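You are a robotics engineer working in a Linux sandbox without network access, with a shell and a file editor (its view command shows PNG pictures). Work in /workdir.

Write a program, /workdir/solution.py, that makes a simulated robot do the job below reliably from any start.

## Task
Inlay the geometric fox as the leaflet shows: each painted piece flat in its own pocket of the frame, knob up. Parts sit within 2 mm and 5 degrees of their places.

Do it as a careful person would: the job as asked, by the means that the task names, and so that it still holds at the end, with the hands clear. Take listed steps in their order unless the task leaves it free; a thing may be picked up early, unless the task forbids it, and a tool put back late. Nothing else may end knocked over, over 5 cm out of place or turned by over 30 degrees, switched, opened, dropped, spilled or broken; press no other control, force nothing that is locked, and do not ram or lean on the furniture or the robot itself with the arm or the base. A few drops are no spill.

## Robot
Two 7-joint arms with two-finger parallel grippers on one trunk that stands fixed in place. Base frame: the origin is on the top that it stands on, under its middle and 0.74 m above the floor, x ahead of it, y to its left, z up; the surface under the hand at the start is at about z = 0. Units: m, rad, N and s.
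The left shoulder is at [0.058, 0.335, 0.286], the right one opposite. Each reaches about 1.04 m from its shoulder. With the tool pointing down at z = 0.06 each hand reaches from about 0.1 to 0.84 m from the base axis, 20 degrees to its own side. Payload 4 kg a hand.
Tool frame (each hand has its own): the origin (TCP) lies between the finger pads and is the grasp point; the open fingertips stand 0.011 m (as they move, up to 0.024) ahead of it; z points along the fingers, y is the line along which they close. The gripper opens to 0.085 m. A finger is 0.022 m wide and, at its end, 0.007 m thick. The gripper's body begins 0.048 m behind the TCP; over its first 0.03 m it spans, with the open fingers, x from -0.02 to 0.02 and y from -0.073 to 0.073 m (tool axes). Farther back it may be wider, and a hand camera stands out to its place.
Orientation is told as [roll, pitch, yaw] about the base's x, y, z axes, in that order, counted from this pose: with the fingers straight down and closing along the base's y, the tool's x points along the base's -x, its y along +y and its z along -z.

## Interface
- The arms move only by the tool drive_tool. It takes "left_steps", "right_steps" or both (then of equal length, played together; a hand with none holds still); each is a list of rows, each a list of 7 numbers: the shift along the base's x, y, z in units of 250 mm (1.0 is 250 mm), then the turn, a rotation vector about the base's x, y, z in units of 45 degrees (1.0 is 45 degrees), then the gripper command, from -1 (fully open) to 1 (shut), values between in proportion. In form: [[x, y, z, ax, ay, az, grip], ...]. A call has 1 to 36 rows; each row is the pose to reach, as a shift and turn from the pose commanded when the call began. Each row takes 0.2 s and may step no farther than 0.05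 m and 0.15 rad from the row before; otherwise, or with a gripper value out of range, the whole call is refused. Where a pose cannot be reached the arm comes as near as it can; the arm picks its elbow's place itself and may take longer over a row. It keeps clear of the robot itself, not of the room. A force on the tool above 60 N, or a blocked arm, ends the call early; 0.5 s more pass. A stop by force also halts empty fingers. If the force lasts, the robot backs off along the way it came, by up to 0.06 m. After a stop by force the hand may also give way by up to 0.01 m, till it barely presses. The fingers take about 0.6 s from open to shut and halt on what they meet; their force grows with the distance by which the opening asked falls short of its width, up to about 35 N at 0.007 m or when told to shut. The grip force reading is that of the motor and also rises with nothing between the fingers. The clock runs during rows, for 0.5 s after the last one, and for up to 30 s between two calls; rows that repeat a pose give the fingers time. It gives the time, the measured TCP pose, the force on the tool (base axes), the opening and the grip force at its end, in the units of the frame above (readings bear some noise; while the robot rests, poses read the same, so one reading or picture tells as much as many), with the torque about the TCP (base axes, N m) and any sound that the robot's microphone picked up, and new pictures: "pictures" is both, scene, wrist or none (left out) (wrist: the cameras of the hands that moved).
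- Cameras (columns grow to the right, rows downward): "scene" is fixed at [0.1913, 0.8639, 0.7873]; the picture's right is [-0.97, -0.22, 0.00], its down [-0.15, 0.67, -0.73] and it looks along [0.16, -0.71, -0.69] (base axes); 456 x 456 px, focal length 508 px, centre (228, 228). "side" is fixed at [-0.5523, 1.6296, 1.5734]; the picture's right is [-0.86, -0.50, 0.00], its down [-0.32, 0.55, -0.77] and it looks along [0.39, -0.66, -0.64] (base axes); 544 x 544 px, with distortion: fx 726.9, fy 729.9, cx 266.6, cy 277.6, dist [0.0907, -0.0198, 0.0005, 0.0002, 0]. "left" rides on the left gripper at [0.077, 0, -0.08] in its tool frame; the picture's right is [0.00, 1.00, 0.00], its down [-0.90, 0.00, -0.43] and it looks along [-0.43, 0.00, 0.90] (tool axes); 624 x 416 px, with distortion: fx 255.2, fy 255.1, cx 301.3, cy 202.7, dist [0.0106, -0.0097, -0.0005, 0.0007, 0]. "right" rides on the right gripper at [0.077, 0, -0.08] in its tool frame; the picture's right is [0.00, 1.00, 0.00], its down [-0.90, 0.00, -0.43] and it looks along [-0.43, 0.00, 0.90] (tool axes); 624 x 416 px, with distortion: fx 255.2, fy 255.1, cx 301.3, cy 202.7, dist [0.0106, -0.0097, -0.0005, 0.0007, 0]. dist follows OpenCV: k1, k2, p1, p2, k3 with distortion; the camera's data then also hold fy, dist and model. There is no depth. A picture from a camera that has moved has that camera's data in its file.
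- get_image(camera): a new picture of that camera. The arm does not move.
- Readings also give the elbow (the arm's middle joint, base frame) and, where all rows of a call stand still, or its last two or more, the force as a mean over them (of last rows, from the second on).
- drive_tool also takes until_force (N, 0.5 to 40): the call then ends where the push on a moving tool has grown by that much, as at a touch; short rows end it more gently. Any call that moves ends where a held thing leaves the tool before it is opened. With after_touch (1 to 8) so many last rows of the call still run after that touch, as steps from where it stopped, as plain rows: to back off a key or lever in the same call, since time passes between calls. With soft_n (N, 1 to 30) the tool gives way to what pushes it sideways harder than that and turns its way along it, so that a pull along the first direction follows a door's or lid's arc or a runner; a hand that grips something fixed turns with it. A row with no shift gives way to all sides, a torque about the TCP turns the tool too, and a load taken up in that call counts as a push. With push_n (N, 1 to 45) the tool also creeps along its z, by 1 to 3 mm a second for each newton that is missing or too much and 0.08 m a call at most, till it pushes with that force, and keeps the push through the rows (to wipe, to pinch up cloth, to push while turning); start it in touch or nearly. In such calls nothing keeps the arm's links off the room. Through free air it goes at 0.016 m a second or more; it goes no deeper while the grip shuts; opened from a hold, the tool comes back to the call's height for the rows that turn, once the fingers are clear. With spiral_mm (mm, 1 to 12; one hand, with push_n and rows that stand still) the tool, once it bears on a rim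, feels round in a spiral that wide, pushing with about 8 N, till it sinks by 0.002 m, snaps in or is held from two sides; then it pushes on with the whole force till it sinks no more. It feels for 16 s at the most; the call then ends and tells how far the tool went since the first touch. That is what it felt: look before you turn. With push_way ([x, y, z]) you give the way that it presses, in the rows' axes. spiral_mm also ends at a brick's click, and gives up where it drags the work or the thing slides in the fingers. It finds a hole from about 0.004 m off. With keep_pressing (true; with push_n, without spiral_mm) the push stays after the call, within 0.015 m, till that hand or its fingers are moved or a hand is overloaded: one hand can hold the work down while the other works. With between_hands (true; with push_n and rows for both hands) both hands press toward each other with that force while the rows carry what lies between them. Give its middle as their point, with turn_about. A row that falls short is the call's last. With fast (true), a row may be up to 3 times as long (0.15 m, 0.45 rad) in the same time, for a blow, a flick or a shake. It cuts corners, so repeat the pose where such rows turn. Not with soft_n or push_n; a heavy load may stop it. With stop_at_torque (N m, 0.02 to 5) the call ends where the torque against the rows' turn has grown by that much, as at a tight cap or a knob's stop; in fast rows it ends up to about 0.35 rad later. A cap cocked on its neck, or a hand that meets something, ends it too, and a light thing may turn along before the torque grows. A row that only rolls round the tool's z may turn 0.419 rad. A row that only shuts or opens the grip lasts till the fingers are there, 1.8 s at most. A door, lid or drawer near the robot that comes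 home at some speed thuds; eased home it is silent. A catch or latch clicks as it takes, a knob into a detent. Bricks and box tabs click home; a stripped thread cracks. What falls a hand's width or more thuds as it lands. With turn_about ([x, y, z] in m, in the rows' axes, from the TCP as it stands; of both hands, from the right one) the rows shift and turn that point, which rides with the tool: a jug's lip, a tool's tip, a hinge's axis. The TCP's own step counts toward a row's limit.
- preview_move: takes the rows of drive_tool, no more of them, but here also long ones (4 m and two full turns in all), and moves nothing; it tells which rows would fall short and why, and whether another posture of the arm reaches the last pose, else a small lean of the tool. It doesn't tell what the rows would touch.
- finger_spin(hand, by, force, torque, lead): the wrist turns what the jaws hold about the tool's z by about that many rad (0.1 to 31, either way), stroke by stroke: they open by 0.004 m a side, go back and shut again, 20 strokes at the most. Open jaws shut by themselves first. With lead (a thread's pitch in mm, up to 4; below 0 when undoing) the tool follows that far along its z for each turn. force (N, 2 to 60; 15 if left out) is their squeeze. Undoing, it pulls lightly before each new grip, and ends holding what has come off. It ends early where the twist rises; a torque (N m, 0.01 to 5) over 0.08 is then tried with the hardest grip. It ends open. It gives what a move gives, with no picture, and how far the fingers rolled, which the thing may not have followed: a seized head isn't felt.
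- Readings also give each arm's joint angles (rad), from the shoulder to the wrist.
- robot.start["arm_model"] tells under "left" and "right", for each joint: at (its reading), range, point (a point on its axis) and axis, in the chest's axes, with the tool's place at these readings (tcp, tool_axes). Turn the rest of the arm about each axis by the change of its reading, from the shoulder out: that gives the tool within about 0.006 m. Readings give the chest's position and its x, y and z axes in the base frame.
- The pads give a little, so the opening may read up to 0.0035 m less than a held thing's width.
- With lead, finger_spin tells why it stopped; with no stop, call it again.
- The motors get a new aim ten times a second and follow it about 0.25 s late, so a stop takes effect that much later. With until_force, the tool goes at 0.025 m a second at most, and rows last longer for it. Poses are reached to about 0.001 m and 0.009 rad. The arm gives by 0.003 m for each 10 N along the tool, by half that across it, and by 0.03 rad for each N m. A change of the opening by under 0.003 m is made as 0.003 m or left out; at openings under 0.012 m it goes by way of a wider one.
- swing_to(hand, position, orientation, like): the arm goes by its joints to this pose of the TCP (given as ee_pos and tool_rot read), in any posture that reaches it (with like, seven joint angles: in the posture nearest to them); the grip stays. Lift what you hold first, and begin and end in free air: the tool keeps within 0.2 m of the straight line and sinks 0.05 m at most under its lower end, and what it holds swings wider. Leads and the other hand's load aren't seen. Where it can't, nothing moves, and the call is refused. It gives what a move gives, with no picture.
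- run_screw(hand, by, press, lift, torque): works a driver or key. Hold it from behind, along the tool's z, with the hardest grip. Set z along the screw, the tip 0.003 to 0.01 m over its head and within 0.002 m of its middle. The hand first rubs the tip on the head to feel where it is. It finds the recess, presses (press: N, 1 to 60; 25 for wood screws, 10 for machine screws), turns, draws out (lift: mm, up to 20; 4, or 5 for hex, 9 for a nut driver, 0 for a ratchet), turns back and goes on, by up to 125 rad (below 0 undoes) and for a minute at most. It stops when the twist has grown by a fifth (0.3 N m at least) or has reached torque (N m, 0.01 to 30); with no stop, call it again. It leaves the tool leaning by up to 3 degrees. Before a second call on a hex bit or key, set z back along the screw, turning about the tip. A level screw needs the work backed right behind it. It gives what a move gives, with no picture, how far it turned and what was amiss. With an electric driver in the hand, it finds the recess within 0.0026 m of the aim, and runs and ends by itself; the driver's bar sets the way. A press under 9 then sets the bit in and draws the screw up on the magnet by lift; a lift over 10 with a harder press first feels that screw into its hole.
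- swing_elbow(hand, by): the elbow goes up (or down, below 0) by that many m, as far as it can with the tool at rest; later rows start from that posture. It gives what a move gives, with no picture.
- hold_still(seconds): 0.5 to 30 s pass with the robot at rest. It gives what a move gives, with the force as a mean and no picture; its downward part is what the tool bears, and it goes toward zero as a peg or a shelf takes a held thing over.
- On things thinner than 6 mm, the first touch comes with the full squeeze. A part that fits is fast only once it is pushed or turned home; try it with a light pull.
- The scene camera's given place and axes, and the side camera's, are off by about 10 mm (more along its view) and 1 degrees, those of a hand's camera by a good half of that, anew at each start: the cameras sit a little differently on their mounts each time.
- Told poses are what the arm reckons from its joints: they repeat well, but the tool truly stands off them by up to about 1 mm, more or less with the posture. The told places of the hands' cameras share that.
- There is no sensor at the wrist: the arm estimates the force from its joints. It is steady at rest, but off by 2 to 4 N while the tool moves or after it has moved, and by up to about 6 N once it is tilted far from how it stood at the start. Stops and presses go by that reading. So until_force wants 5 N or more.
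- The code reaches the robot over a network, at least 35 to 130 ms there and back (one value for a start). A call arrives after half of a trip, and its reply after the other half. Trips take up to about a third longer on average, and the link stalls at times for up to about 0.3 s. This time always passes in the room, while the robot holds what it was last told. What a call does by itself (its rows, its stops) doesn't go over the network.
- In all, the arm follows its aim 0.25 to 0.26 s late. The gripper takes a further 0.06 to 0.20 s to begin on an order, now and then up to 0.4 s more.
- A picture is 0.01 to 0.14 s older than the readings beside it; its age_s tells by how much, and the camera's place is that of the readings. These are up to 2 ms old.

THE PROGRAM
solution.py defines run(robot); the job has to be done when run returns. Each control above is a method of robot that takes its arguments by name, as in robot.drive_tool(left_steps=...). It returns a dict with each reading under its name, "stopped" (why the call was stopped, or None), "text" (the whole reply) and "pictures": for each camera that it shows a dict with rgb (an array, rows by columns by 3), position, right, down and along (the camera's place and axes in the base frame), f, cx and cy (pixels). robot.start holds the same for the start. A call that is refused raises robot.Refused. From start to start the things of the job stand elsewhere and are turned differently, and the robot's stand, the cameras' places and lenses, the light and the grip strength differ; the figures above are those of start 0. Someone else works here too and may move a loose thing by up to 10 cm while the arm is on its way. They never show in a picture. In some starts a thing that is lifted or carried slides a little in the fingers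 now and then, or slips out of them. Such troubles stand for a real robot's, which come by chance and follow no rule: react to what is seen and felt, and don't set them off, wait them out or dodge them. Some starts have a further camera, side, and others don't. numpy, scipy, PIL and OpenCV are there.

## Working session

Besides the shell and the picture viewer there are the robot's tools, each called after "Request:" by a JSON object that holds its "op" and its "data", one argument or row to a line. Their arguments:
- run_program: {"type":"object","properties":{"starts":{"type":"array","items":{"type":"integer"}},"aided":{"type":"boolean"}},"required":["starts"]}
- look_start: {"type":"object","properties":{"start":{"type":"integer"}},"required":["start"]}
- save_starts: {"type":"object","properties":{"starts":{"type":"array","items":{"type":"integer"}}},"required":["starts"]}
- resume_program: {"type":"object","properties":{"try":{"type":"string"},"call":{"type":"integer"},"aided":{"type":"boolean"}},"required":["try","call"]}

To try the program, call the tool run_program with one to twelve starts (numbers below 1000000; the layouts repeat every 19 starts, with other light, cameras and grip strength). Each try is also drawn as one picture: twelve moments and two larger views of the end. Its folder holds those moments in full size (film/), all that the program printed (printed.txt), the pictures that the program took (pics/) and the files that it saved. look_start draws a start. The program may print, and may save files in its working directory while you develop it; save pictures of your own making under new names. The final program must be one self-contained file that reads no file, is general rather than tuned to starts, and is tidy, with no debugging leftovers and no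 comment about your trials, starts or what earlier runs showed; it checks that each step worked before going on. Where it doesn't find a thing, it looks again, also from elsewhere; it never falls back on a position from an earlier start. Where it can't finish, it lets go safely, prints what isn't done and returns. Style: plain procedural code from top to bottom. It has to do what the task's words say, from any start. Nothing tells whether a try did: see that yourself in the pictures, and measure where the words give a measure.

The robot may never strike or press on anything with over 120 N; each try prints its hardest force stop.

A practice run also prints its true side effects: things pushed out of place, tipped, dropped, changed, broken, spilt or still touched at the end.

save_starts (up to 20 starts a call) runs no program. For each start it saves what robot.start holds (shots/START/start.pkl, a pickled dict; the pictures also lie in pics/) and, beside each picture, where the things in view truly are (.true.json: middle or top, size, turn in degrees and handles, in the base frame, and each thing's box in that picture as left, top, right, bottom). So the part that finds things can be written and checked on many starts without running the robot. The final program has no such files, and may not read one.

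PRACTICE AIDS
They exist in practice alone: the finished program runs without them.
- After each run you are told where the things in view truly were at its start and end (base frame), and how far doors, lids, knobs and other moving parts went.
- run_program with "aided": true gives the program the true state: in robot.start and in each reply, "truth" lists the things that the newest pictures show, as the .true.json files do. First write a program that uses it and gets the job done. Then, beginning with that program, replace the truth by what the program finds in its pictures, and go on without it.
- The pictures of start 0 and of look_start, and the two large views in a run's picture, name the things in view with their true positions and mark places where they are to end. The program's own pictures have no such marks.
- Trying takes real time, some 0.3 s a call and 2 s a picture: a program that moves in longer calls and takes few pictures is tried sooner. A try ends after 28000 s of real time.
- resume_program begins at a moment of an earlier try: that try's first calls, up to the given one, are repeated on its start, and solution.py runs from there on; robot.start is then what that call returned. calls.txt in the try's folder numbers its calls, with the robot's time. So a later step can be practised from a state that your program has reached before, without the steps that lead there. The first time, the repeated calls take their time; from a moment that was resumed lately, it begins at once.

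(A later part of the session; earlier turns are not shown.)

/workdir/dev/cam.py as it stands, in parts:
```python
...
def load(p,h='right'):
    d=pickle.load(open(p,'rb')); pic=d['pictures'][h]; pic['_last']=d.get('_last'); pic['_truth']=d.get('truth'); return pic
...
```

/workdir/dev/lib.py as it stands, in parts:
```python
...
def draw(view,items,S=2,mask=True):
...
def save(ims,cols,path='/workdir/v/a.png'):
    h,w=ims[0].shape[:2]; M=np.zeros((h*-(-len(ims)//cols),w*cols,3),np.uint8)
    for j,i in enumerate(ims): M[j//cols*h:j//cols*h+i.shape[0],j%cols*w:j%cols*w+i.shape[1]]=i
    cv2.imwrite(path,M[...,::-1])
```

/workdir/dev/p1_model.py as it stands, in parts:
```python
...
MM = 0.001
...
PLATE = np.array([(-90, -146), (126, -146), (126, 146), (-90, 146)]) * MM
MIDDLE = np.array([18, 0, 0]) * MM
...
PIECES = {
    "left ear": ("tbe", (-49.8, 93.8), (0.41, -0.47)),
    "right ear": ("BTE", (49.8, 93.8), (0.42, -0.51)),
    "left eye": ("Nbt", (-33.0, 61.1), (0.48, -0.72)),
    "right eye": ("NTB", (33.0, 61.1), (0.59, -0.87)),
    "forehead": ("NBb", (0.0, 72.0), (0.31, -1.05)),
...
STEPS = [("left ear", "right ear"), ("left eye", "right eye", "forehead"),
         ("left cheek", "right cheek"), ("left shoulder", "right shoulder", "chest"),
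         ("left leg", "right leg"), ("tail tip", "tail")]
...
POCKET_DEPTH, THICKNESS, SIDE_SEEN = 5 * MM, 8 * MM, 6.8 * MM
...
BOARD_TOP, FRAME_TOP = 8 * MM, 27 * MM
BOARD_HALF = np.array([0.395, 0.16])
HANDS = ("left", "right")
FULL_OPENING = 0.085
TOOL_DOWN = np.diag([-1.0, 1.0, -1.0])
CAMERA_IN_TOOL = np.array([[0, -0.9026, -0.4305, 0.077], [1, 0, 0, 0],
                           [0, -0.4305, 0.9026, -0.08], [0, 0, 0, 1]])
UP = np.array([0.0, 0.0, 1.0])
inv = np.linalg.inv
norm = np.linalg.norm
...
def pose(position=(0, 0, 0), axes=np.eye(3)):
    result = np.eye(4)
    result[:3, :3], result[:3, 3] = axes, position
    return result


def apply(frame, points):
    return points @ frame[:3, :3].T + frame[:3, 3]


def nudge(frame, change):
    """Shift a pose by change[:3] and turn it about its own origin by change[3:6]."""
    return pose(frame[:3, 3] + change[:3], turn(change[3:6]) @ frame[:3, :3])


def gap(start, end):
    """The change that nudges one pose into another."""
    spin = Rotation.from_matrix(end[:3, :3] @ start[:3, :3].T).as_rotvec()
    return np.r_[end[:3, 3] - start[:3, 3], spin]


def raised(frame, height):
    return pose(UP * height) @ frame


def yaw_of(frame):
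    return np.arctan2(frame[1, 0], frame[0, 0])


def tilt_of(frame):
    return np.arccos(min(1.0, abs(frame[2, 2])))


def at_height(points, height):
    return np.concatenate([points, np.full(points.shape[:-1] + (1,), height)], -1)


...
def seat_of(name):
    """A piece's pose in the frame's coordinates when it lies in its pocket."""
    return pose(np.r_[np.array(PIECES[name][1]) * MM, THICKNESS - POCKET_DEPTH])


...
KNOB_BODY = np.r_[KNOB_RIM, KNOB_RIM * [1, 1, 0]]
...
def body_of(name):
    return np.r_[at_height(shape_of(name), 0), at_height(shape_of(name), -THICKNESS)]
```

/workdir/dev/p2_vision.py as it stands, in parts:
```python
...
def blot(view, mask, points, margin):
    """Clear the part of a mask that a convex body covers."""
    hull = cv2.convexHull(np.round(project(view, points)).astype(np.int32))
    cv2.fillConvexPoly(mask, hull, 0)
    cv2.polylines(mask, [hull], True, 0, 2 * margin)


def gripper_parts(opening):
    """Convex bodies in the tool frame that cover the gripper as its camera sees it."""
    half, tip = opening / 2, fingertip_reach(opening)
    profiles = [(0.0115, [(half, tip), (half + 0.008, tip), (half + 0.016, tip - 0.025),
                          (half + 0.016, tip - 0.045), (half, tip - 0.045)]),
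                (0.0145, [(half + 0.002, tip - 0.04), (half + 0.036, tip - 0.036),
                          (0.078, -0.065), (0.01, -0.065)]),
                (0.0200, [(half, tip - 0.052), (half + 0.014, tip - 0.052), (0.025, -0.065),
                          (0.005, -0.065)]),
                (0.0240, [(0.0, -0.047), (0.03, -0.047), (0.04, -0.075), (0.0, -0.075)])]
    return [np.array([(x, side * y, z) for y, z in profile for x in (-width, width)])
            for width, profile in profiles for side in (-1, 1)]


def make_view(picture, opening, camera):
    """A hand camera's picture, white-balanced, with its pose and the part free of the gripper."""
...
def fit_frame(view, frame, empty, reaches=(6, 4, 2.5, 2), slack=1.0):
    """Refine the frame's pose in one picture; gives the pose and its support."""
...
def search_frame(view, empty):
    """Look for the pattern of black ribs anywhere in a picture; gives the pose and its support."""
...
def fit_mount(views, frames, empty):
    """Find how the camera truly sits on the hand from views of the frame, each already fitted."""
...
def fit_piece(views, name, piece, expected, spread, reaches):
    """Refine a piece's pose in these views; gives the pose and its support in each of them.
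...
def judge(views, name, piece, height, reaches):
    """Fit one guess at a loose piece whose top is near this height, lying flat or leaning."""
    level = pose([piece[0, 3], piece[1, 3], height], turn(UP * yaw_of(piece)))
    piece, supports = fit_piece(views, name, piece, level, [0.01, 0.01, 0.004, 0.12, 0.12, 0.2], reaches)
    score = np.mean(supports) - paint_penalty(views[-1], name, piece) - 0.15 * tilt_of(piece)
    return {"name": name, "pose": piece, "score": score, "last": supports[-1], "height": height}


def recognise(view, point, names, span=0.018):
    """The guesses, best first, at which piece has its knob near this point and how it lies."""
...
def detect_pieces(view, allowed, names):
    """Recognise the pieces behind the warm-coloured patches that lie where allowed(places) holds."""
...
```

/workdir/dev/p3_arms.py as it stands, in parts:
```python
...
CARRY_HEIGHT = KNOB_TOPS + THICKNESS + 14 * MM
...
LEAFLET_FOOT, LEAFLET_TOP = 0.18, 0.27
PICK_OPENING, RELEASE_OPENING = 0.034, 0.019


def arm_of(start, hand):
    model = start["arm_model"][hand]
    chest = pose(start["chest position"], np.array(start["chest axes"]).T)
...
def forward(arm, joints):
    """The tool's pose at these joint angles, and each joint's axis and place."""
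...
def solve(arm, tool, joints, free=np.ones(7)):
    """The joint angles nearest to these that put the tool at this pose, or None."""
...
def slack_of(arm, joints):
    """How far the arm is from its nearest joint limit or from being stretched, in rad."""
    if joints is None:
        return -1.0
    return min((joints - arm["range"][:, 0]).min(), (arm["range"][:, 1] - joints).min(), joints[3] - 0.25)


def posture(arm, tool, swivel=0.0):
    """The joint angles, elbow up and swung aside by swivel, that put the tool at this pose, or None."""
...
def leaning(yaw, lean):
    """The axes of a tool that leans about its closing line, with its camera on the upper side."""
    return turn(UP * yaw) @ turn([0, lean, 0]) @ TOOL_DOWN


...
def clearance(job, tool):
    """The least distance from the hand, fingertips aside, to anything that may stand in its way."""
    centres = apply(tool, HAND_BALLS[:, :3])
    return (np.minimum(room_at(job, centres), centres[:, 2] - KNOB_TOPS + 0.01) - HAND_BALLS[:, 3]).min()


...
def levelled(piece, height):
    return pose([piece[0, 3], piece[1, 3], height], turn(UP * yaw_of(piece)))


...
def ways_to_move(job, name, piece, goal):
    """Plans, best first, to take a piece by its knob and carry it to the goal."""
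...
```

```bash
cd /workdir; cat > dev/p4_motion.py <<'E'
# ---------------------------------------------------------------- moving and looking

def tool_of(job, hand):
    spin = Rotation.from_euler("xyz", job["now"][hand + "_tool_rot"]).as_matrix()
    return pose(job["now"][hand + "_ee_pos"], spin @ TOOL_DOWN)


def joints_of(job, hand):
    return np.array(job["now"][hand + "_joint angles"])


def rows_for(job, hand, poses):
    """Rows of drive_tool that take the tool from where it is through these poses."""
    start, spin, rows = tool_of(job, hand), np.zeros(3), []
    for tool in poses:
        change = gap(start, tool)
        other_way = change[3:] * (1 - 2 * np.pi / max(norm(change[3:]), 1e-9))
        spin = min(change[3:], other_way, key=lambda vector, last=spin: norm(vector - last))
        rows.append([*change[:3] / 0.25, *spin / (np.pi / 4), 1 - 2 * job["openings"][hand] / FULL_OPENING])
    return np.array(rows).tolist()


def can_reach(job, hand, poses):
    text = job["robot"].preview_move(**{hand + "_steps": rows_for(job, hand, poses)})["text"]
    log("preview", text[:300]) if "fall short" in text else 0  #D
    return "fall short" not in text


def drive(job, hand, waypoints, stride=0.035, **options):
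    """Move the tool in straight lines through these poses; tells whether it got there unstopped."""
    poses = [tool_of(job, hand)]
    for waypoint in waypoints:
        start, change = poses[-1], gap(poses[-1], waypoint)
        count = 1 + int(max(norm(change[:3]) / stride, norm(change[3:]) / 0.11))
        poses += [nudge(start, change * (step + 1) / count) for step in range(count)]
    poses = poses[1:] + poses[-1:]
    for first in range(0, len(poses), 26):
        part = poses[first:first + 26]
        job["now"] = job["robot"].drive_tool(**{hand + "_steps": rows_for(job, hand, part)}, **options)
        left_over = gap(tool_of(job, hand), part[-1])
        if job["now"]["stopped"] or norm(left_over[:3]) > 4 * MM or norm(left_over[3:]) > 0.04:
            log("drive ended", job["now"]["stopped"], left_over * 1000, job["now"][hand + "_force"])  #D
            return False
    return True


def set_opening(job, hand, opening):
    """Open or shut the fingers where they are; gives the width between them."""
    job["openings"][hand] = opening
    job["now"] = job["robot"].drive_tool(**{hand + "_steps": rows_for(job, hand, [tool_of(job, hand)] * 2)})
    return job["now"][hand + "_width"]


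def rise(job, hand, height):
    tool = tool_of(job, hand)
    if tool[2, 3] < height - 5 * MM:
        drive(job, hand, [raised(tool, height - tool[2, 3])])


def swing(job, hand, tool, joints):
    """Swing the empty hand to a pose, by way of a drawn-in posture where the direct way is tight."""
    rise(job, hand, SWING_HEIGHT)
    arm, start = job["arms"][hand], joints_of(job, hand)
    drawn_in = [np.r_[end[0], TUCKED, end[6]] for end in (start, joints)]
    least = min(0.03, clearance(job, tool), clearance(job, tool_of(job, hand))) - 5 * MM
    for stops in ([], drawn_in[:1], drawn_in[1:], drawn_in):
        way = [forward(arm, between)[0] for one, other in zip([start] + stops, stops + [joints])
               for between in np.linspace(one, other, 14)]
        if all(clearance(job, step) > least and step[2, 3] > SWING_HEIGHT - 0.02 for step in way):
            break
    else:
        log("swing: no free way")  #D
        return False
    for target, like in [(forward(arm, stop)[0], stop) for stop in stops] + [(tool, joints)]:
        orientation = Rotation.from_matrix(target[:3, :3] @ TOOL_DOWN).as_euler("xyz")
        try:
            job["now"] = job["robot"].swing_to(hand=hand, position=target[:3, 3].tolist(),
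                                               orientation=orientation.tolist(), like=like.tolist())
        except job["robot"].Refused as refusal:
            log("swing refused", hand, target[:3, 3], refusal)  #D
            return False
        if job["now"]["stopped"] or norm(gap(tool_of(job, hand), target)[:3]) > 0.01:
            log("swing stopped", job["now"]["stopped"])  #D
            return False
    return True


def park(job, hand):
    """Swing a hand out to its own side, clear of the work and of the other arm."""
    arm = job["arms"][hand]
    heading = np.sign(arm["points"][0, 1]) * arm["axes"][0, 2] * 1.5
    joints = np.r_[heading, TUCKED, np.clip(joints_of(job, hand)[6], -2, 2)]
    return swing(job, hand, forward(arm, joints)[0], joints)


def travel(job, hand, tool, joints):
    """Bring a hand to a pose, with the other one parked."""
    if hand != job["busy"] and not park(job, job["busy"]):
        return False
    job["busy"] = hand
    return swing(job, hand, tool, joints)


def photograph(job, hand):
    picture = job["robot"].get_image(camera=hand)["pictures"][hand]
    view = make_view(picture, job["now"][hand + "_width"], job["cameras"][hand])
    keep(job, hand, picture)  #D
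    return view


def look_at(job, point, distance, hands=HANDS, heading=None):
    """Take a picture of a point from above, if need be from this heading; gives None if it can't."""
    options = []
    for hand in hands:
        arm = job["arms"][hand]
        for lean in (0.2, 0.0, 0.45, 0.7):
            for yaw in np.radians(np.arange(0, 360, 20)):
                axes = leaning(yaw, lean)
                tool = pose(point - axes @ (SIGHT_LINE * distance + CAMERA_IN_TOOL[:3, 3]), axes)
                if tool[2, 3] < SWING_HEIGHT or clearance(job, tool) < 0.025:
                    continue
                joints = posture(arm, tool)
                if slack_of(arm, joints) > 0.12:
                    turning = (0.1 * abs(joints - joints_of(job, hand)).max() if heading is None
                               else 3 * (1 - np.cos(yaw - heading)))
                    options.append((abs(lean - 0.2) + 0.4 * (hand != job["busy"]) + turning, hand, tool, joints))
    for _, hand, tool, joints in sorted(options, key=lambda option: option[0])[:12:3]:
        if travel(job, hand, tool, joints):
            return photograph(job, hand)
    return None


E
cat > dev/p5_job.py <<'E'
# ---------------------------------------------------------------- finding the frame and the pieces

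def without(view, bodies):
    """A view with these convex bodies left out."""
    view = dict(view, free=view["free"].copy())
    for body in bodies:
        blot(view, view["free"], body, 2)
    return view


def bodies_of(name, piece):
    return [apply(piece, body_of(name)), apply(piece, KNOB_BODY)]


def unplaced(job):
    return [name for name in PIECES if name not in job["placed"]]


def see_frame(job, view):
    """Update the frame's pose from a view in which it is about where it was; tells whether it is."""
    seated = [body for name in job["placed"] for body in bodies_of(name, job["frame"] @ seat_of(name))]
    frame, share = fit_frame(without(view, seated), job["frame"], unplaced(job))
    log(f"  frame {share:.2f}", gap(job["frame"], frame) * 1000)  #D
    if share > 0.6:
        job["frame"] = frame
    return share > 0.6


def calibrate(job, hand):
    """Find the frame, and from views all round it how this hand's camera sits and sees colour."""
    points = [job["board"][:3, 3]] + [np.array([0.33, y, FRAME_TOP]) for y in (-0.2, 0.2, 0.0, -0.35, 0.35)]
    for point in points:
        view = look_at(job, point, 0.34, [hand])
        frame, share = search_frame(view, PIECES) if view else (None, 0)
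        if share > 0.6:
            break
    else:
        return False
    job["board"] = frame @ pose(MIDDLE)
    views, frames = [view], [frame]
    for heading, distance in ((0.0, 0.22), (1.6, 0.25), (3.1, 0.22), (-1.6, 0.25), (0.8, 0.3), (-2.4, 0.3)):
        view = look_at(job, job["board"][:3, 3], distance, [hand], heading)
        frame, share = search_frame(view, PIECES) if view else (None, 0)
        if share > 0.6:
            views.append(view)
            frames.append(frame)
        if len(views) >= 5:
            mount, job["frame"], residual = fit_mount(views, frames, PIECES)
            log("mount", hand, gap(np.eye(4), mount) * 1000, f"{residual:.2f}", job["frame"][:3, 3], yaw_of(job["frame"]))  #D
            if residual < 0.6:
                white = job["cameras"][hand]["white"] * np.median(list(map(plate_white, views, frames)), 0)
                job["cameras"][hand] = {"white": white, "mount": mount, "calibrated": True}
                job["board"] = job["frame"] @ pose(MIDDLE)
                return True
    return False


def note_pieces(job, view):
    """Add the loose pieces in a view to those known; of two guesses at one place the better stays."""
    plate = apply(job["frame"], np.r_[at_height(PLATE, 0), at_height(PLATE, BOARD_TOP - FRAME_TOP)])
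    middle = job["board"][:3, 3]

    def allowed(places):
        ahead, aside = places[..., 0] - middle[0], abs(places[..., 1] - middle[1])
        return (ahead < LEAFLET_FOOT + 0.08 * (aside > 0.23)) & (aside < BOARD_HALF[0] + 0.24)

    for guess in detect_pieces(without(view, [plate]), allowed, unplaced(job)):
        rivals = [other for other in job["loose"] if norm(gap(other["pose"], guess["pose"])[:2]) < 0.022]
        if all(other["score"] < guess["score"] for other in rivals):
            forget(job, rivals)
            job["loose"].append(guess)


def forget(job, guesses):
    job["loose"] = [other for other in job["loose"] if not any(other is guess for guess in guesses)]


def survey(job):
    """Look over the board and the table round it for loose pieces."""
    x, y, _ = job["board"][:3, 3]
    points = [(x + 0.08, y + 0.26), (x + 0.08, y + 0.42), (x - 0.1, y + 0.42), (x - 0.1, y + 0.24), (0.07, 0.17),
              (0.12, 0), (0.05, -0.17), (x - 0.1, y - 0.24), (x - 0.1, y - 0.42), (x + 0.08, y - 0.42), (x + 0.08, y - 0.26)]
    for point in points:
        view = look_at(job, np.r_[point, BOARD_TOP], 0.28)
        if view:
            note_pieces(job, view)
    log("survey", [(g["name"], round(g["score"], 2), g["pose"][:3, 3].round(3).tolist()) for g in job["loose"]])  #D


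def settle(views, guess):
    """Refit a piece that lies flat at the height of what it lies on."""
    piece = guess["pose"]
    tops = THICKNESS + np.array([0, BOARD_TOP, FRAME_TOP - POCKET_DEPTH, FRAME_TOP])
    top = tops[abs(tops - 1 * MM - piece[2, 3]).argmin()]
    if tilt_of(piece) > 0.06 or abs(top - piece[2, 3]) > 4 * MM:
        return guess
    spread = [0.01, 0.01, 0.0001, 0.002, 0.002, 0.2]
    flat, shares = fit_piece(views, guess["name"], piece, levelled(piece, top), spread, (2, 2))
    log(f"  settle dz {(piece[2, 3] - top) * 1000:.1f} tilt {tilt_of(piece):.3f} {guess['last']:.2f}->{shares[-1]:.2f}")  #D
    return dict(guess, pose=flat) if shares[-1] > guess["last"] - 0.1 else guess


def examine(job, views, point):
    """The best guess, from all these close views, at the piece whose knob is near this point."""
    guesses = recognise(views[0], point, unplaced(job), 0.012)
    if len(views) > 1:
        guesses = [judge(views, guess["name"], guess["pose"], point[2], (4, 3, 2)) for guess in guesses[:4]]
    guesses.sort(key=lambda guess: -guess["score"])
    log("  examine", [(g["name"], round(g["score"], 2)) for g in guesses[:3]], guesses[0]["pose"][:3, 3], f"yaw {np.degrees(yaw_of(guesses[0]['pose'])):.1f}")  #D
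    return settle(views, guesses[0])


# ---------------------------------------------------------------- taking a piece and laying it in

def take(job, guess, goal):
    """Check a piece from close by and grasp its knob; gives the plan, with the piece's pose in hand."""
    name = guess["name"]
    for count, plan in enumerate(ways_to_move(job, name, guess["pose"], goal)):
        hand, grip = plan["hand"], plan["grip"]
        arm, grasp = job["arms"][hand], guess["pose"] @ grip
        above = grasp @ pose(-UP * APPROACH)
        joints = solve(arm, above, plan["joints"], np.arange(7) != 2)
        log(" plan", hand, f"lean {tilt_of(grip):.2f} cost {plan['cost']:.2f}", plan["joints"])  #D
        if (slack_of(arm, joints) > 0.05 and travel(job, hand, above, joints)
                and can_reach(job, hand, [grasp] + [piece @ grip for piece in plan["path"] + [goal]])):
            break
        if count > 8:
            return None
    else:
        return None
    set_opening(job, hand, PICK_OPENING)
    views = []
    for distance in (0.03, 0):
        views.append(photograph(job, hand))
        found = examine(job, views, guess["pose"][:3, 3])
        forget(job, [guess])
        if found["score"] < 0.5:
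            note_pieces(job, views[0])
            return None
        job["loose"].append(found)
        change = gap(guess["pose"], found["pose"])
        guess = found
        if found["name"] != name or norm(change[3:]) > 0.2:
            return None
        change = gap(views[-1]["tool"], found["pose"] @ grip @ pose(-UP * distance))
        if not drive(job, hand, [nudge(tool_of(job, hand), change)], *([] if distance else [0.005]),
                     **({} if distance else {"until_force": 8})):
            return None
    photograph(job, hand)  #D
    width = set_opening(job, hand, 0)
    log(f"  width {width * 1000:.1f}", job["now"][hand + "_force"])  #D
    photograph(job, hand)  #D
    if not 0.006 < width < 0.016:
        set_opening(job, hand, PICK_OPENING)
        return None
    forget(job, [guess])
    return dict(plan, name=name, held=inv(grip))


def measure(job, plan, spread):
    """Find the held piece and the frame in one picture; gives the tool's pose, or None."""
    view, name = photograph(job, plan["hand"]), plan["name"]
    expected = view["tool"] @ plan["held"]
    piece, (share,) = fit_piece([view], name, expected, expected, spread, (7, 5, 3, 2, 2))
    free, _ = fit_piece([view], name, piece, expected, [0.01, 0.01, 0.01, 0.1, 0.1, 0.2], (2, 2))  #D
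    log(f"  held {share:.2f}", gap(plan["held"], inv(view["tool"]) @ piece) * 1000, "free", gap(plan["held"], inv(view["tool"]) @ free) * 1000)  #D
    if share < 0.5:
        return None
    plan["held"] = inv(view["tool"]) @ piece
    if not see_frame(job, without(view, bodies_of(name, piece))):
        return None
    log("  off seat", gap(seat_of(name), inv(job["frame"]) @ piece) * 1000)  #D
    return view["tool"]


def inlay(job, plan):
    hand, name = plan["hand"], plan["name"]
    tool = tool_of(job, hand)
    drive(job, hand, [raised(tool, CARRY_HEIGHT - (tool @ plan["held"])[2, 3])], 0.02)
    if not drive(job, hand, [piece @ plan["grip"] for piece in plan["path"]]):
        return False
    for hover in (0.011, 0.008, -0.002):
        tool = measure(job, plan, [0.002, 0.002, 0.0004, 0.02, 0.02, 0.1])
        if tool is None:
            return False
        change = gap(tool, raised(job["frame"] @ seat_of(name), hover) @ inv(plan["held"]))
        target = nudge(tool_of(job, hand), change)
        if hover > 0:
            drive(job, hand, [target], 0.015)
        else:
            drive(job, hand, [raised(target, 0.009), target], 0.0015, until_force=7)
            log("  pressed", (tool_of(job, hand)[:3, 3] - target[:3, 3]) * 1000, job["now"][hand + "_force"])  #D
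    measure(job, plan, [0.002, 0.002, 0.002, 0.05, 0.05, 0.1])
    set_opening(job, hand, RELEASE_OPENING)
    drive(job, hand, [tool_of(job, hand) @ pose(-UP * APPROACH)])
    view = photograph(job, hand)
    job["placed"].append(name)
    see_frame(job, view)
    seat = job["frame"] @ seat_of(name)
    piece, (share,) = fit_piece([view], name, seat, seat, [0.003, 0.003, 0.003, 0.05, 0.05, 0.1], (4, 3, 2, 2))
    log(f"  seated {share:.2f}", gap(seat_of(name), inv(job["frame"]) @ piece) * 1000)  #D
    return True


def run(robot):
    job = {"robot": robot, "now": robot.start, "arms": {hand: arm_of(robot.start, hand) for hand in HANDS},
           "cameras": {hand: {"white": np.full(3, 200.0), "mount": np.eye(4), "calibrated": False} for hand in HANDS},
           "openings": dict.fromkeys(HANDS, FULL_OPENING), "busy": "left", "frame": None,
           "board": pose([0.3, 0, FRAME_TOP]), "loose": [], "placed": []}
    if not (calibrate(job, "right") and calibrate(job, "left")):
        return
    survey(job)
    for name in sum(STEPS, ()):
        for _ in range(3):
            guesses = [guess for guess in job["loose"] if guess["name"] == name]
            log("==", name, len(guesses), job["now"]["clock"])  #D
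            if not guesses:
                break
            plan = take(job, max(guesses, key=lambda guess: guess["score"]), job["frame"] @ seat_of(name))
            if plan:
                if not inlay(job, plan):
                    return
                break
    park(job, job["busy"])
E
cat > dev/tail.py <<'E'


import pickle
np.set_printoptions(precision=2, suppress=True, linewidth=170)
KEPT = [0]


def log(*items):
    with open("log.txt", "a") as file:
        print(*items, file=file)


def keep(job, hand, picture):
    KEPT[0] += 1
    log(f"  [pic {KEPT[0]} {hand} t={job['now']['clock']:.0f}]")
    pickle.dump({"hand": hand, "picture": picture, "now": {k: v for k, v in job["now"].items() if k != "pictures"},
                 "job": {k: v for k, v in job.items() if k not in ("robot", "now")}}, open(f"k{KEPT[0]:03d}.pkl", "wb"))
E
cat > dev/build.sh <<'E'
cd /workdir
if [ "$1" = final ]; then cat dev/p[0-9]_*.py | grep -v '#D$' | sed 's/ as refusal:/:/' > solution.py
else cat dev/p[0-9]_*.py dev/tail.py > solution.py; fi
python3 -c "import ast;ast.parse(open('/workdir/solution.py').read())"
E
python3 - <<'E'
p='/workdir/dev/p3_arms.py'; s=open(p).read()
s=s.replace("PICK_OPENING, RELEASE_OPENING = 0.034, 0.019\n","""PICK_OPENING, RELEASE_OPENING = 0.034, 0.019
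SWING_HEIGHT, APPROACH = 0.115, 0.095
TUCKED = np.array([0.2, 0, 1.75, 0, 1.19])
SIGHT_LINE = np.array([-0.26, 0, 0.966])
""")
open(p,'w').write(s)
E
echo 'log=lambda *a: print(*a)' >> dev/lib.py
tail -c 100 dev/p1_model.py | cat -A | tail -4; tail -c 50 dev/p2_vision.py | cat -A; sh dev/build.sh
cat > /tmp/t.py <<'E'
exec(open('/workdir/dev/lib.py').read())
st=pickle.load(open('shots/0/start.pkl','rb'))
for h in HANDS:
    a=arm_of(st,h); print(forward(a,np.r_[0,TUCKED,0])[0], forward(a,np.r_[0,TUCKED,0])[2][3])
E
python3 /tmp/t.py; grep -n "preview" -A6 runs/004_start9/printed.txt | head -30; grep -h "short\|reach" runs/00[234]*/printed.txt | head
```

```text
y_of(name):$
    return np.r_[at_height(shape_of(name), 0), at_height(shape_of(name), -THICKNESS)]$
$
$
ample(rest, pixels) < 0.5] = 0$
    return found$
$
$
[[ 1.     0.     0.002  0.436]
 [ 0.    -1.     0.     0.329]
 [ 0.002 -0.    -1.     0.272]
 [ 0.     0.     0.     1.   ]] [0.143 0.335 0.698]
[[ 1.     0.     0.001  0.436]
 [ 0.    -1.     0.    -0.328]
 [ 0.001 -0.    -1.     0.272]
 [ 0.     0.     0.     1.   ]] [ 0.144 -0.335  0.698]
right hand would fall short: row 1 (row 1: joint 4 at its end (1 is at the shoulder); short by 0.196 m and 0.0 rad; no clear posture reaches the last pose from here; it does with the tool turned by [-0.524, 0.0, 0.0] rad about the base axes)
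```

Request:
{"op": "run_program", "data": {
  "starts": [13],
  "aided": true
}}

```text
start 13: the program ran to its end; ended at 152 s after 58 calls; force stops 0; side effects: inlay ear l is still touched; picture: runs/006_start13/film.png
truly, at the start (base frame, m): fox frame middle [0.353, 0.0, 0.018], turned -90.0 degrees; left ear piece middle [0.202, -0.16, 0.02], turned 25.0 degrees; right ear piece middle [0.294, 0.186, 0.02], turned -51.0 degrees; forehead piece middle [0.467, 0.266, 0.02], turned 96.0 degrees; left eye piece middle [0.377, 0.272, 0.02], turned -171.0 degrees; right eye piece middle [0.462, -0.341, 0.02], turned -136.0 degrees; left cheek piece middle [0.184, -0.326, 0.018], turned -166.0 degrees; right cheek piece middle [0.307, 0.372, 0.02], turned -27.0 degrees; chest piece middle [0.416, -0.443, 0.012], turned 109.0 degrees; left shoulder piece middle [0.427, 0.366, 0.02], turned 112.0 degrees; right shoulder piece middle [0.43, -0.148, 0.02], turned -118.0 degrees; left leg piece middle [0.298, -0.158, 0.02], turned 99.0 degrees; right leg piece middle [0.208, 0.304, 0.02], turned 158.0 degrees; tail piece middle [0.325, -0.285, 0.02], turned -39.0 degrees; tail tip piece middle [0.489, 0.209, 0.02], turned -91.0 degrees; inlay drawing board middle [0.353, 0.0, 0.004], turned -90.0 degrees
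truly, at the end (base frame, m): fox frame middle [0.353, 0.0, 0.018], turned -90.0 degrees; left ear piece middle [0.451, 0.062, 0.069], turned -83.0 degrees; right ear piece middle [0.294, 0.186, 0.02], turned -51.0 degrees; forehead piece middle [0.467, 0.266, 0.02], turned 96.0 degrees; left eye piece middle [0.377, 0.272, 0.02], turned -172.0 degrees; right eye piece middle [0.462, -0.341, 0.02], turned -136.0 degrees; left cheek piece middle [0.184, -0.326, 0.018], turned -166.0 degrees; right cheek piece middle [0.307, 0.372, 0.02], turned -27.0 degrees; chest piece middle [0.416, -0.443, 0.012], turned 109.0 degrees; left shoulder piece middle [0.427, 0.366, 0.02], turned 112.0 degrees; right shoulder piece middle [0.43, -0.148, 0.02], turned -118.0 degrees; left leg piece middle [0.298, -0.158, 0.02], turned 99.0 degrees; right leg piece middle [0.208, 0.304, 0.02], turned 158.0 degrees; tail piece middle [0.325, -0.285, 0.02], turned -39.0 degrees; tail tip piece middle [0.489, 0.209, 0.02], turned -91.0 degrees; inlay drawing board middle [0.353, 0.0, 0.004], turned -90.0 degrees
```

```bash
cd /workdir; cat runs/006_start13/log.txt; tail -5 runs/006_start13/calls.txt
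```

```text
  [pic 1 right t=7]
  [pic 2 right t=9]
  [pic 3 right t=25]
  [pic 4 right t=30]
  [pic 5 right t=37]
mount right [ 2.25 -5.78 -3.76  1.74  5.78  5.84] 0.11 [0.35 0.02 0.03] -1.5691672667283443
  [pic 6 left t=51]
  [pic 7 left t=59]
  [pic 8 left t=65]
  [pic 9 left t=73]
  [pic 10 left t=77]
mount left [ -3.19  -7.66  -6.52   3.43 -14.64  11.99] 0.22 [0.35 0.02 0.03] -1.5811597832629651
  [pic 11 left t=80]
  [pic 12 left t=83]
  [pic 13 left t=86]
  [pic 14 left t=91]
swing: no free way
swing: no free way
  [pic 15 left t=109]
  [pic 16 left t=111]
  [pic 17 left t=115]
  [pic 18 left t=118]
  [pic 19 left t=123]
  [pic 20 left t=127]
  [pic 21 left t=129]
survey [('tail tip', np.float64(0.93), [0.48, 0.204, 0.014]), ('left shoulder', np.float64(0.97), [0.416, 0.361, 0.014]), ('forehead', np.float64(0.94), [0.449, 0.263, 0.015]), ('right cheek', np.float64(0.99), [0.191, 0.627, 0.014]), ('chest', np.float64(0.83), [-0.075, 0.353, 0.013]), ('right ear', np.float64(0.98), [0.293, 0.179, 0.014]), ('tail tip', np.float64(0.67), [-0.074, 0.121, 0.015]), ('left cheek', np.float64(0.76), [-0.07, 0.391, 0.013]), ('left cheek', np.float64(0.82), [-0.068, 0.477, 0.013]), ('right cheek', np.float64(0.61), [-0.07, 0.148, 0.014]), ('left eye', np.float64(0.97), [0.379, 0.26, 0.015]), ('tail tip', np.float64(0.53), [-0.071, 0.06, 0.014]), ('left cheek', np.float64(0.65), [-0.07, 0.192, 0.014]), ('right cheek', np.float64(0.72), [-0.068, 0.231, 0.015]), ('right cheek', np.float64(0.95), [0.322, 0.364, 0.015]), ('chest', np.float64(0.5), [-0.074, 0.025, 0.014]), ('left ear', np.float64(0.78), [-0.07, 0.264, 0.014]), ('chest', np.float64(0.84), [-0.118, -0.148, 0.014]), ('right cheek', np.float64(0.51), [-0.079, -0.206, 0.013]), ('left cheek', np.float64(0.49), [-0.079,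 -0.163, 0.013]), ('right cheek', np.float64(0.64), [-0.078, -0.097, 0.015]), ('right cheek', np.float64(0.6), [-0.079, -0.243, 0.014]), ('left cheek', np.float64(0.53), [-0.107, -0.168, 0.015]), ('right leg', np.float64(0.99), [0.219, 0.306, 0.014]), ('left leg', np.float64(0.99), [0.304, -0.153, 0.015]), ('chest', np.float64(0.95), [0.41, -0.447, 0.012]), ('right cheek', np.float64(0.68), [-0.07, -0.12, 0.013]), ('left cheek', np.float64(0.7), [-0.069, -0.376, 0.014]), ('chest', np.float64(0.69), [-0.073, -0.347, 0.014]), ('right cheek', np.float64(0.77), [-0.069, -0.418, 0.015]), ('left cheek', np.float64(0.89), [0.199, -0.32, 0.014]), ('tail', np.float64(0.98), [0.325, -0.286, 0.015]), ('right eye', np.float64(0.98), [0.469, -0.349, 0.016]), ('right shoulder', np.float64(0.97), [0.442, -0.153, 0.015]), ('left ear', np.float64(0.93), [0.2, -0.161, 0.015])]
== left ear 2 129.3
 plan left lean 0.00 cost 0.57 [1.3  0.78 0.   1.62 0.03 0.74 1.4 ]
  [pic 22 left t=134]
  examine [('left ear', np.float64(0.89)), ('right ear', np.float64(0.77)), ('right ear', np.float64(0.77))] [ 0.2  -0.16  0.01] yaw 24.4
  settle dz -1.3 tilt 0.018 0.89->0.88
  [pic 23 left t=136]
  examine [('left ear', np.float64(0.82)), ('right ear', np.float64(0.67)), ('right ear', np.float64(0.63))] [ 0.2  -0.16  0.02] yaw 24.3
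  settle dz -0.3 tilt 0.014 0.78->0.81
  [pic 24 left t=138]
  width 12.1 [-0.5, 0.3, 0.1]
  [pic 25 left t=140]
  [pic 26 left t=152]
  held 0.45 [   2.25    0.55    0.04    2.68   -1.11 -131.85] free [   2.67    0.72   -0.34   19.72    8.17 -125.01]
54 139.9 s get_image
55 141.3 s drive_tool
56 147.2 s drive_tool
57 152.0 s drive_tool
58 152.1 s get_image
```

```bash
cd /workdir; cat >> dev/lib.py <<'E'
def load(run,i):
    d=pickle.load(open(f'/workdir/runs/{run}/k{i:03d}.pkl','rb')); h=d['hand']
    return make_view(d['picture'],d['now'][h+'_width'],d['job']['cameras'][h]),d
def show(run,ids,cols=2,S=1.3,mask=True,crop=None):
    ims=[]
    for i in ids:
        v,d=load(run,i); J=d['job']
        im=draw(v,[(g['name'],g['pose'],f"{g['name']} {g['score']:.2f}") for g in J['loose'] if apply(inv(v['pose']),g['pose'][:3,3])[2]>.05] if mask else [],S,mask)
        if crop: im=im[int(crop[1]*S):int(crop[3]*S),int(crop[0]*S):int(crop[2]*S)].copy()
        cv2.putText(im,str(i),(5,20),0,.7,(255,0,0),2); ims.append(im)
    save(ims,cols)
E
python3 -c "
exec(open('dev/lib.py').read())
show('006_start13',[23,24,25,26],2,2.4,False,(150,90,470,380))"
```

```text
(no output)
```

View /workdir/v/a.png

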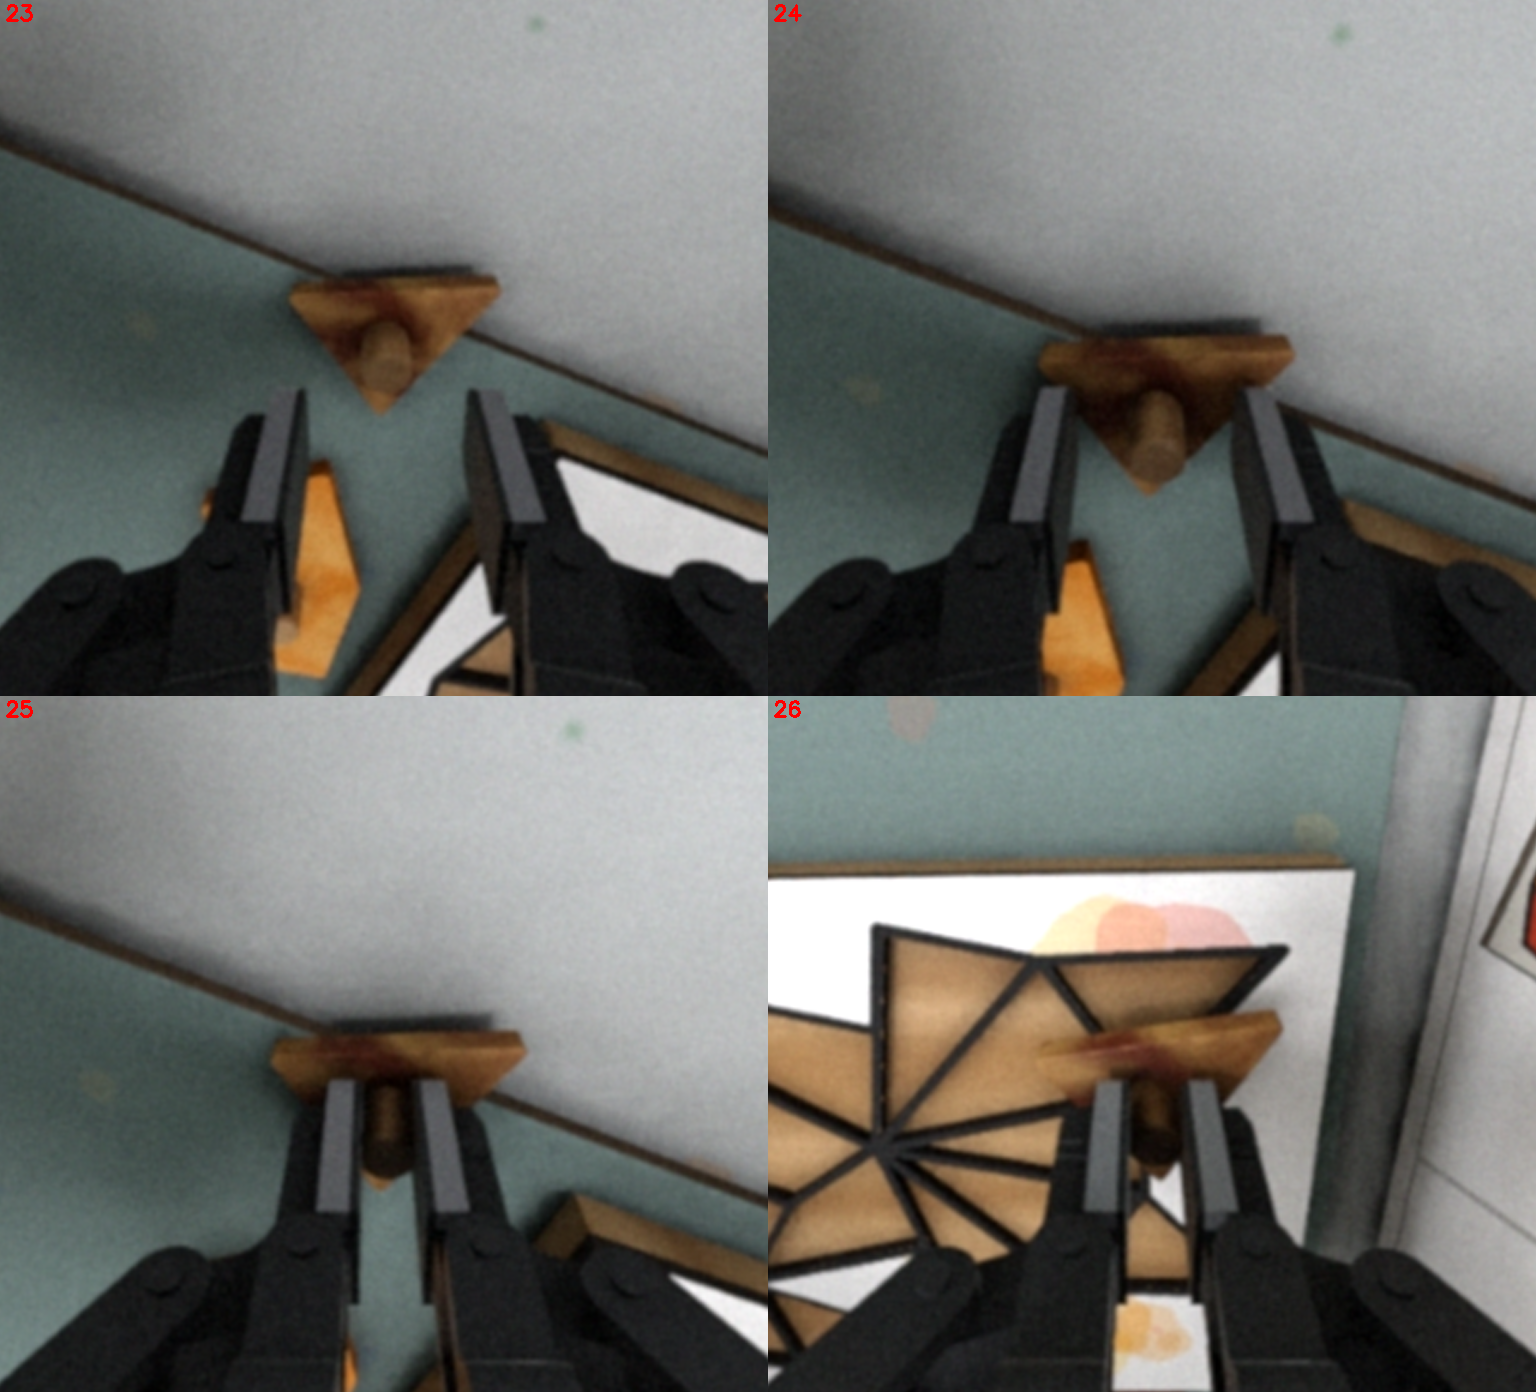

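```bash
cd /workdir; python3 -c "
exec(open('dev/lib.py').read())
ims=[]
J=load('006_start13',22)[1]['job']
for i in [12,13,14,15,17,20]:
    v,d=load('006_start13',i)
    ims.append(draw(v,[(g['name'],g['pose'],f\"{g['name']} {g['score']:.2f}\") for g in J['loose'] if apply(inv(v['pose']),g['pose'][:3,3])[2]>.15],1.2))
save(ims,2)"
```

```text
(no output)
```

View /workdir/v/a.png

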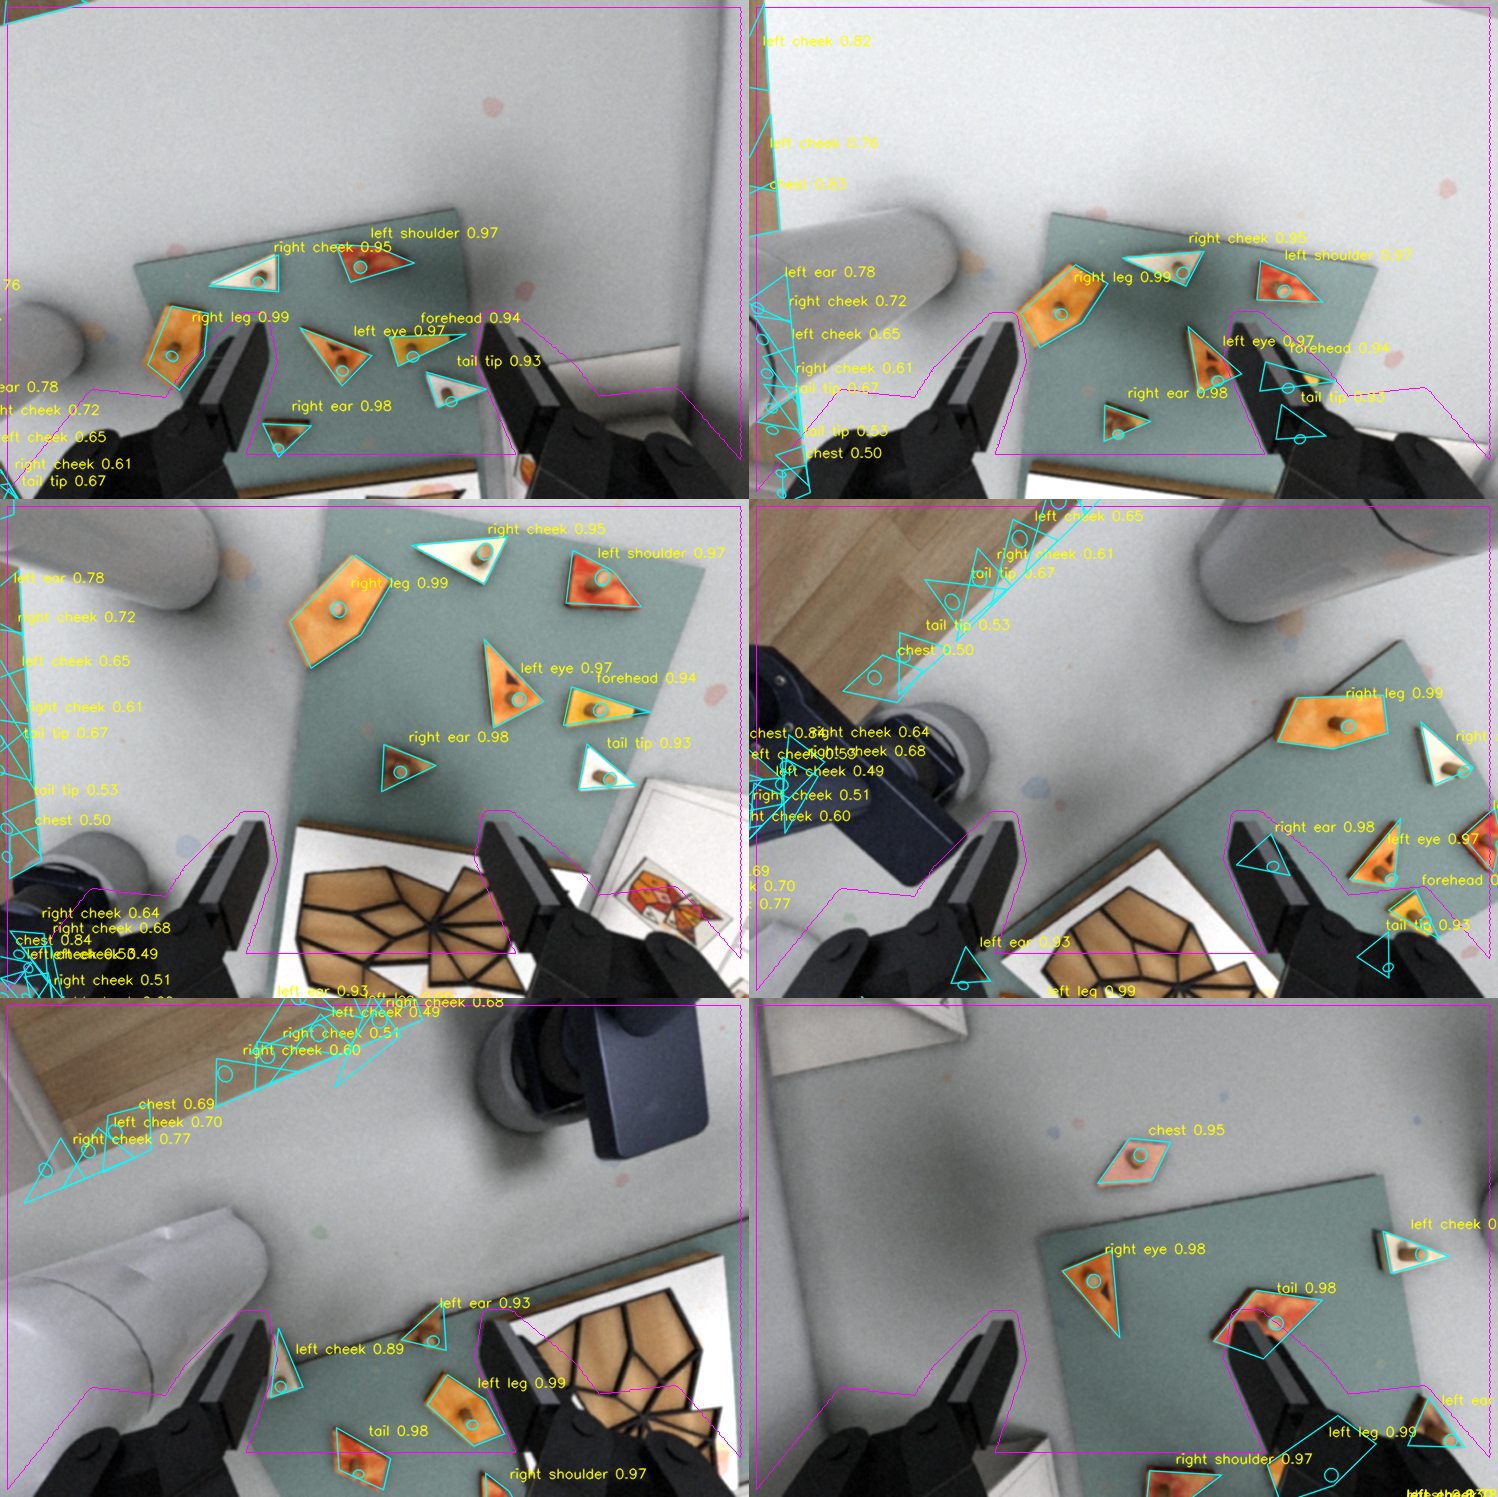

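```bash
cd /workdir; python3 - <<'E'
p='/workdir/dev/p2_vision.py'; s=open(p).read()
a=s.index("    profiles = [(0.0115"); b=s.index("    return [np.array([(x, side * y, z)")
s=s[:a]+"""    profiles = [(0.0110, [(half, tip), (half + 0.007, tip), (half + 0.007, tip - 0.045), (half, tip - 0.045)]),
                (0.0075, [(half, tip - 0.002), (half + 0.012, tip - 0.004), (half + 0.017, tip - 0.035),
                          (half, tip - 0.045)]),
                (0.0140, [(half + 0.002, tip - 0.04), (half + 0.02, tip - 0.04), (half + 0.036, tip - 0.042),
                          (0.075, -0.065), (0.01, -0.065)]),
                (0.0200, [(half, tip - 0.052), (half + 0.014, tip - 0.052), (0.025, -0.065),
                          (0.005, -0.065)]),
                (0.0240, [(0.0, -0.047), (0.03, -0.047), (0.04, -0.075), (0.0, -0.075)])]
"""+s[b:]
open(p,'w').write(s)
E
python3 -c "
exec(open('dev/lib.py').read())
show('006_start13',[14,24,25,26],2,1.9,True,(100,130,520,416))"
```

```text
(no output)
```

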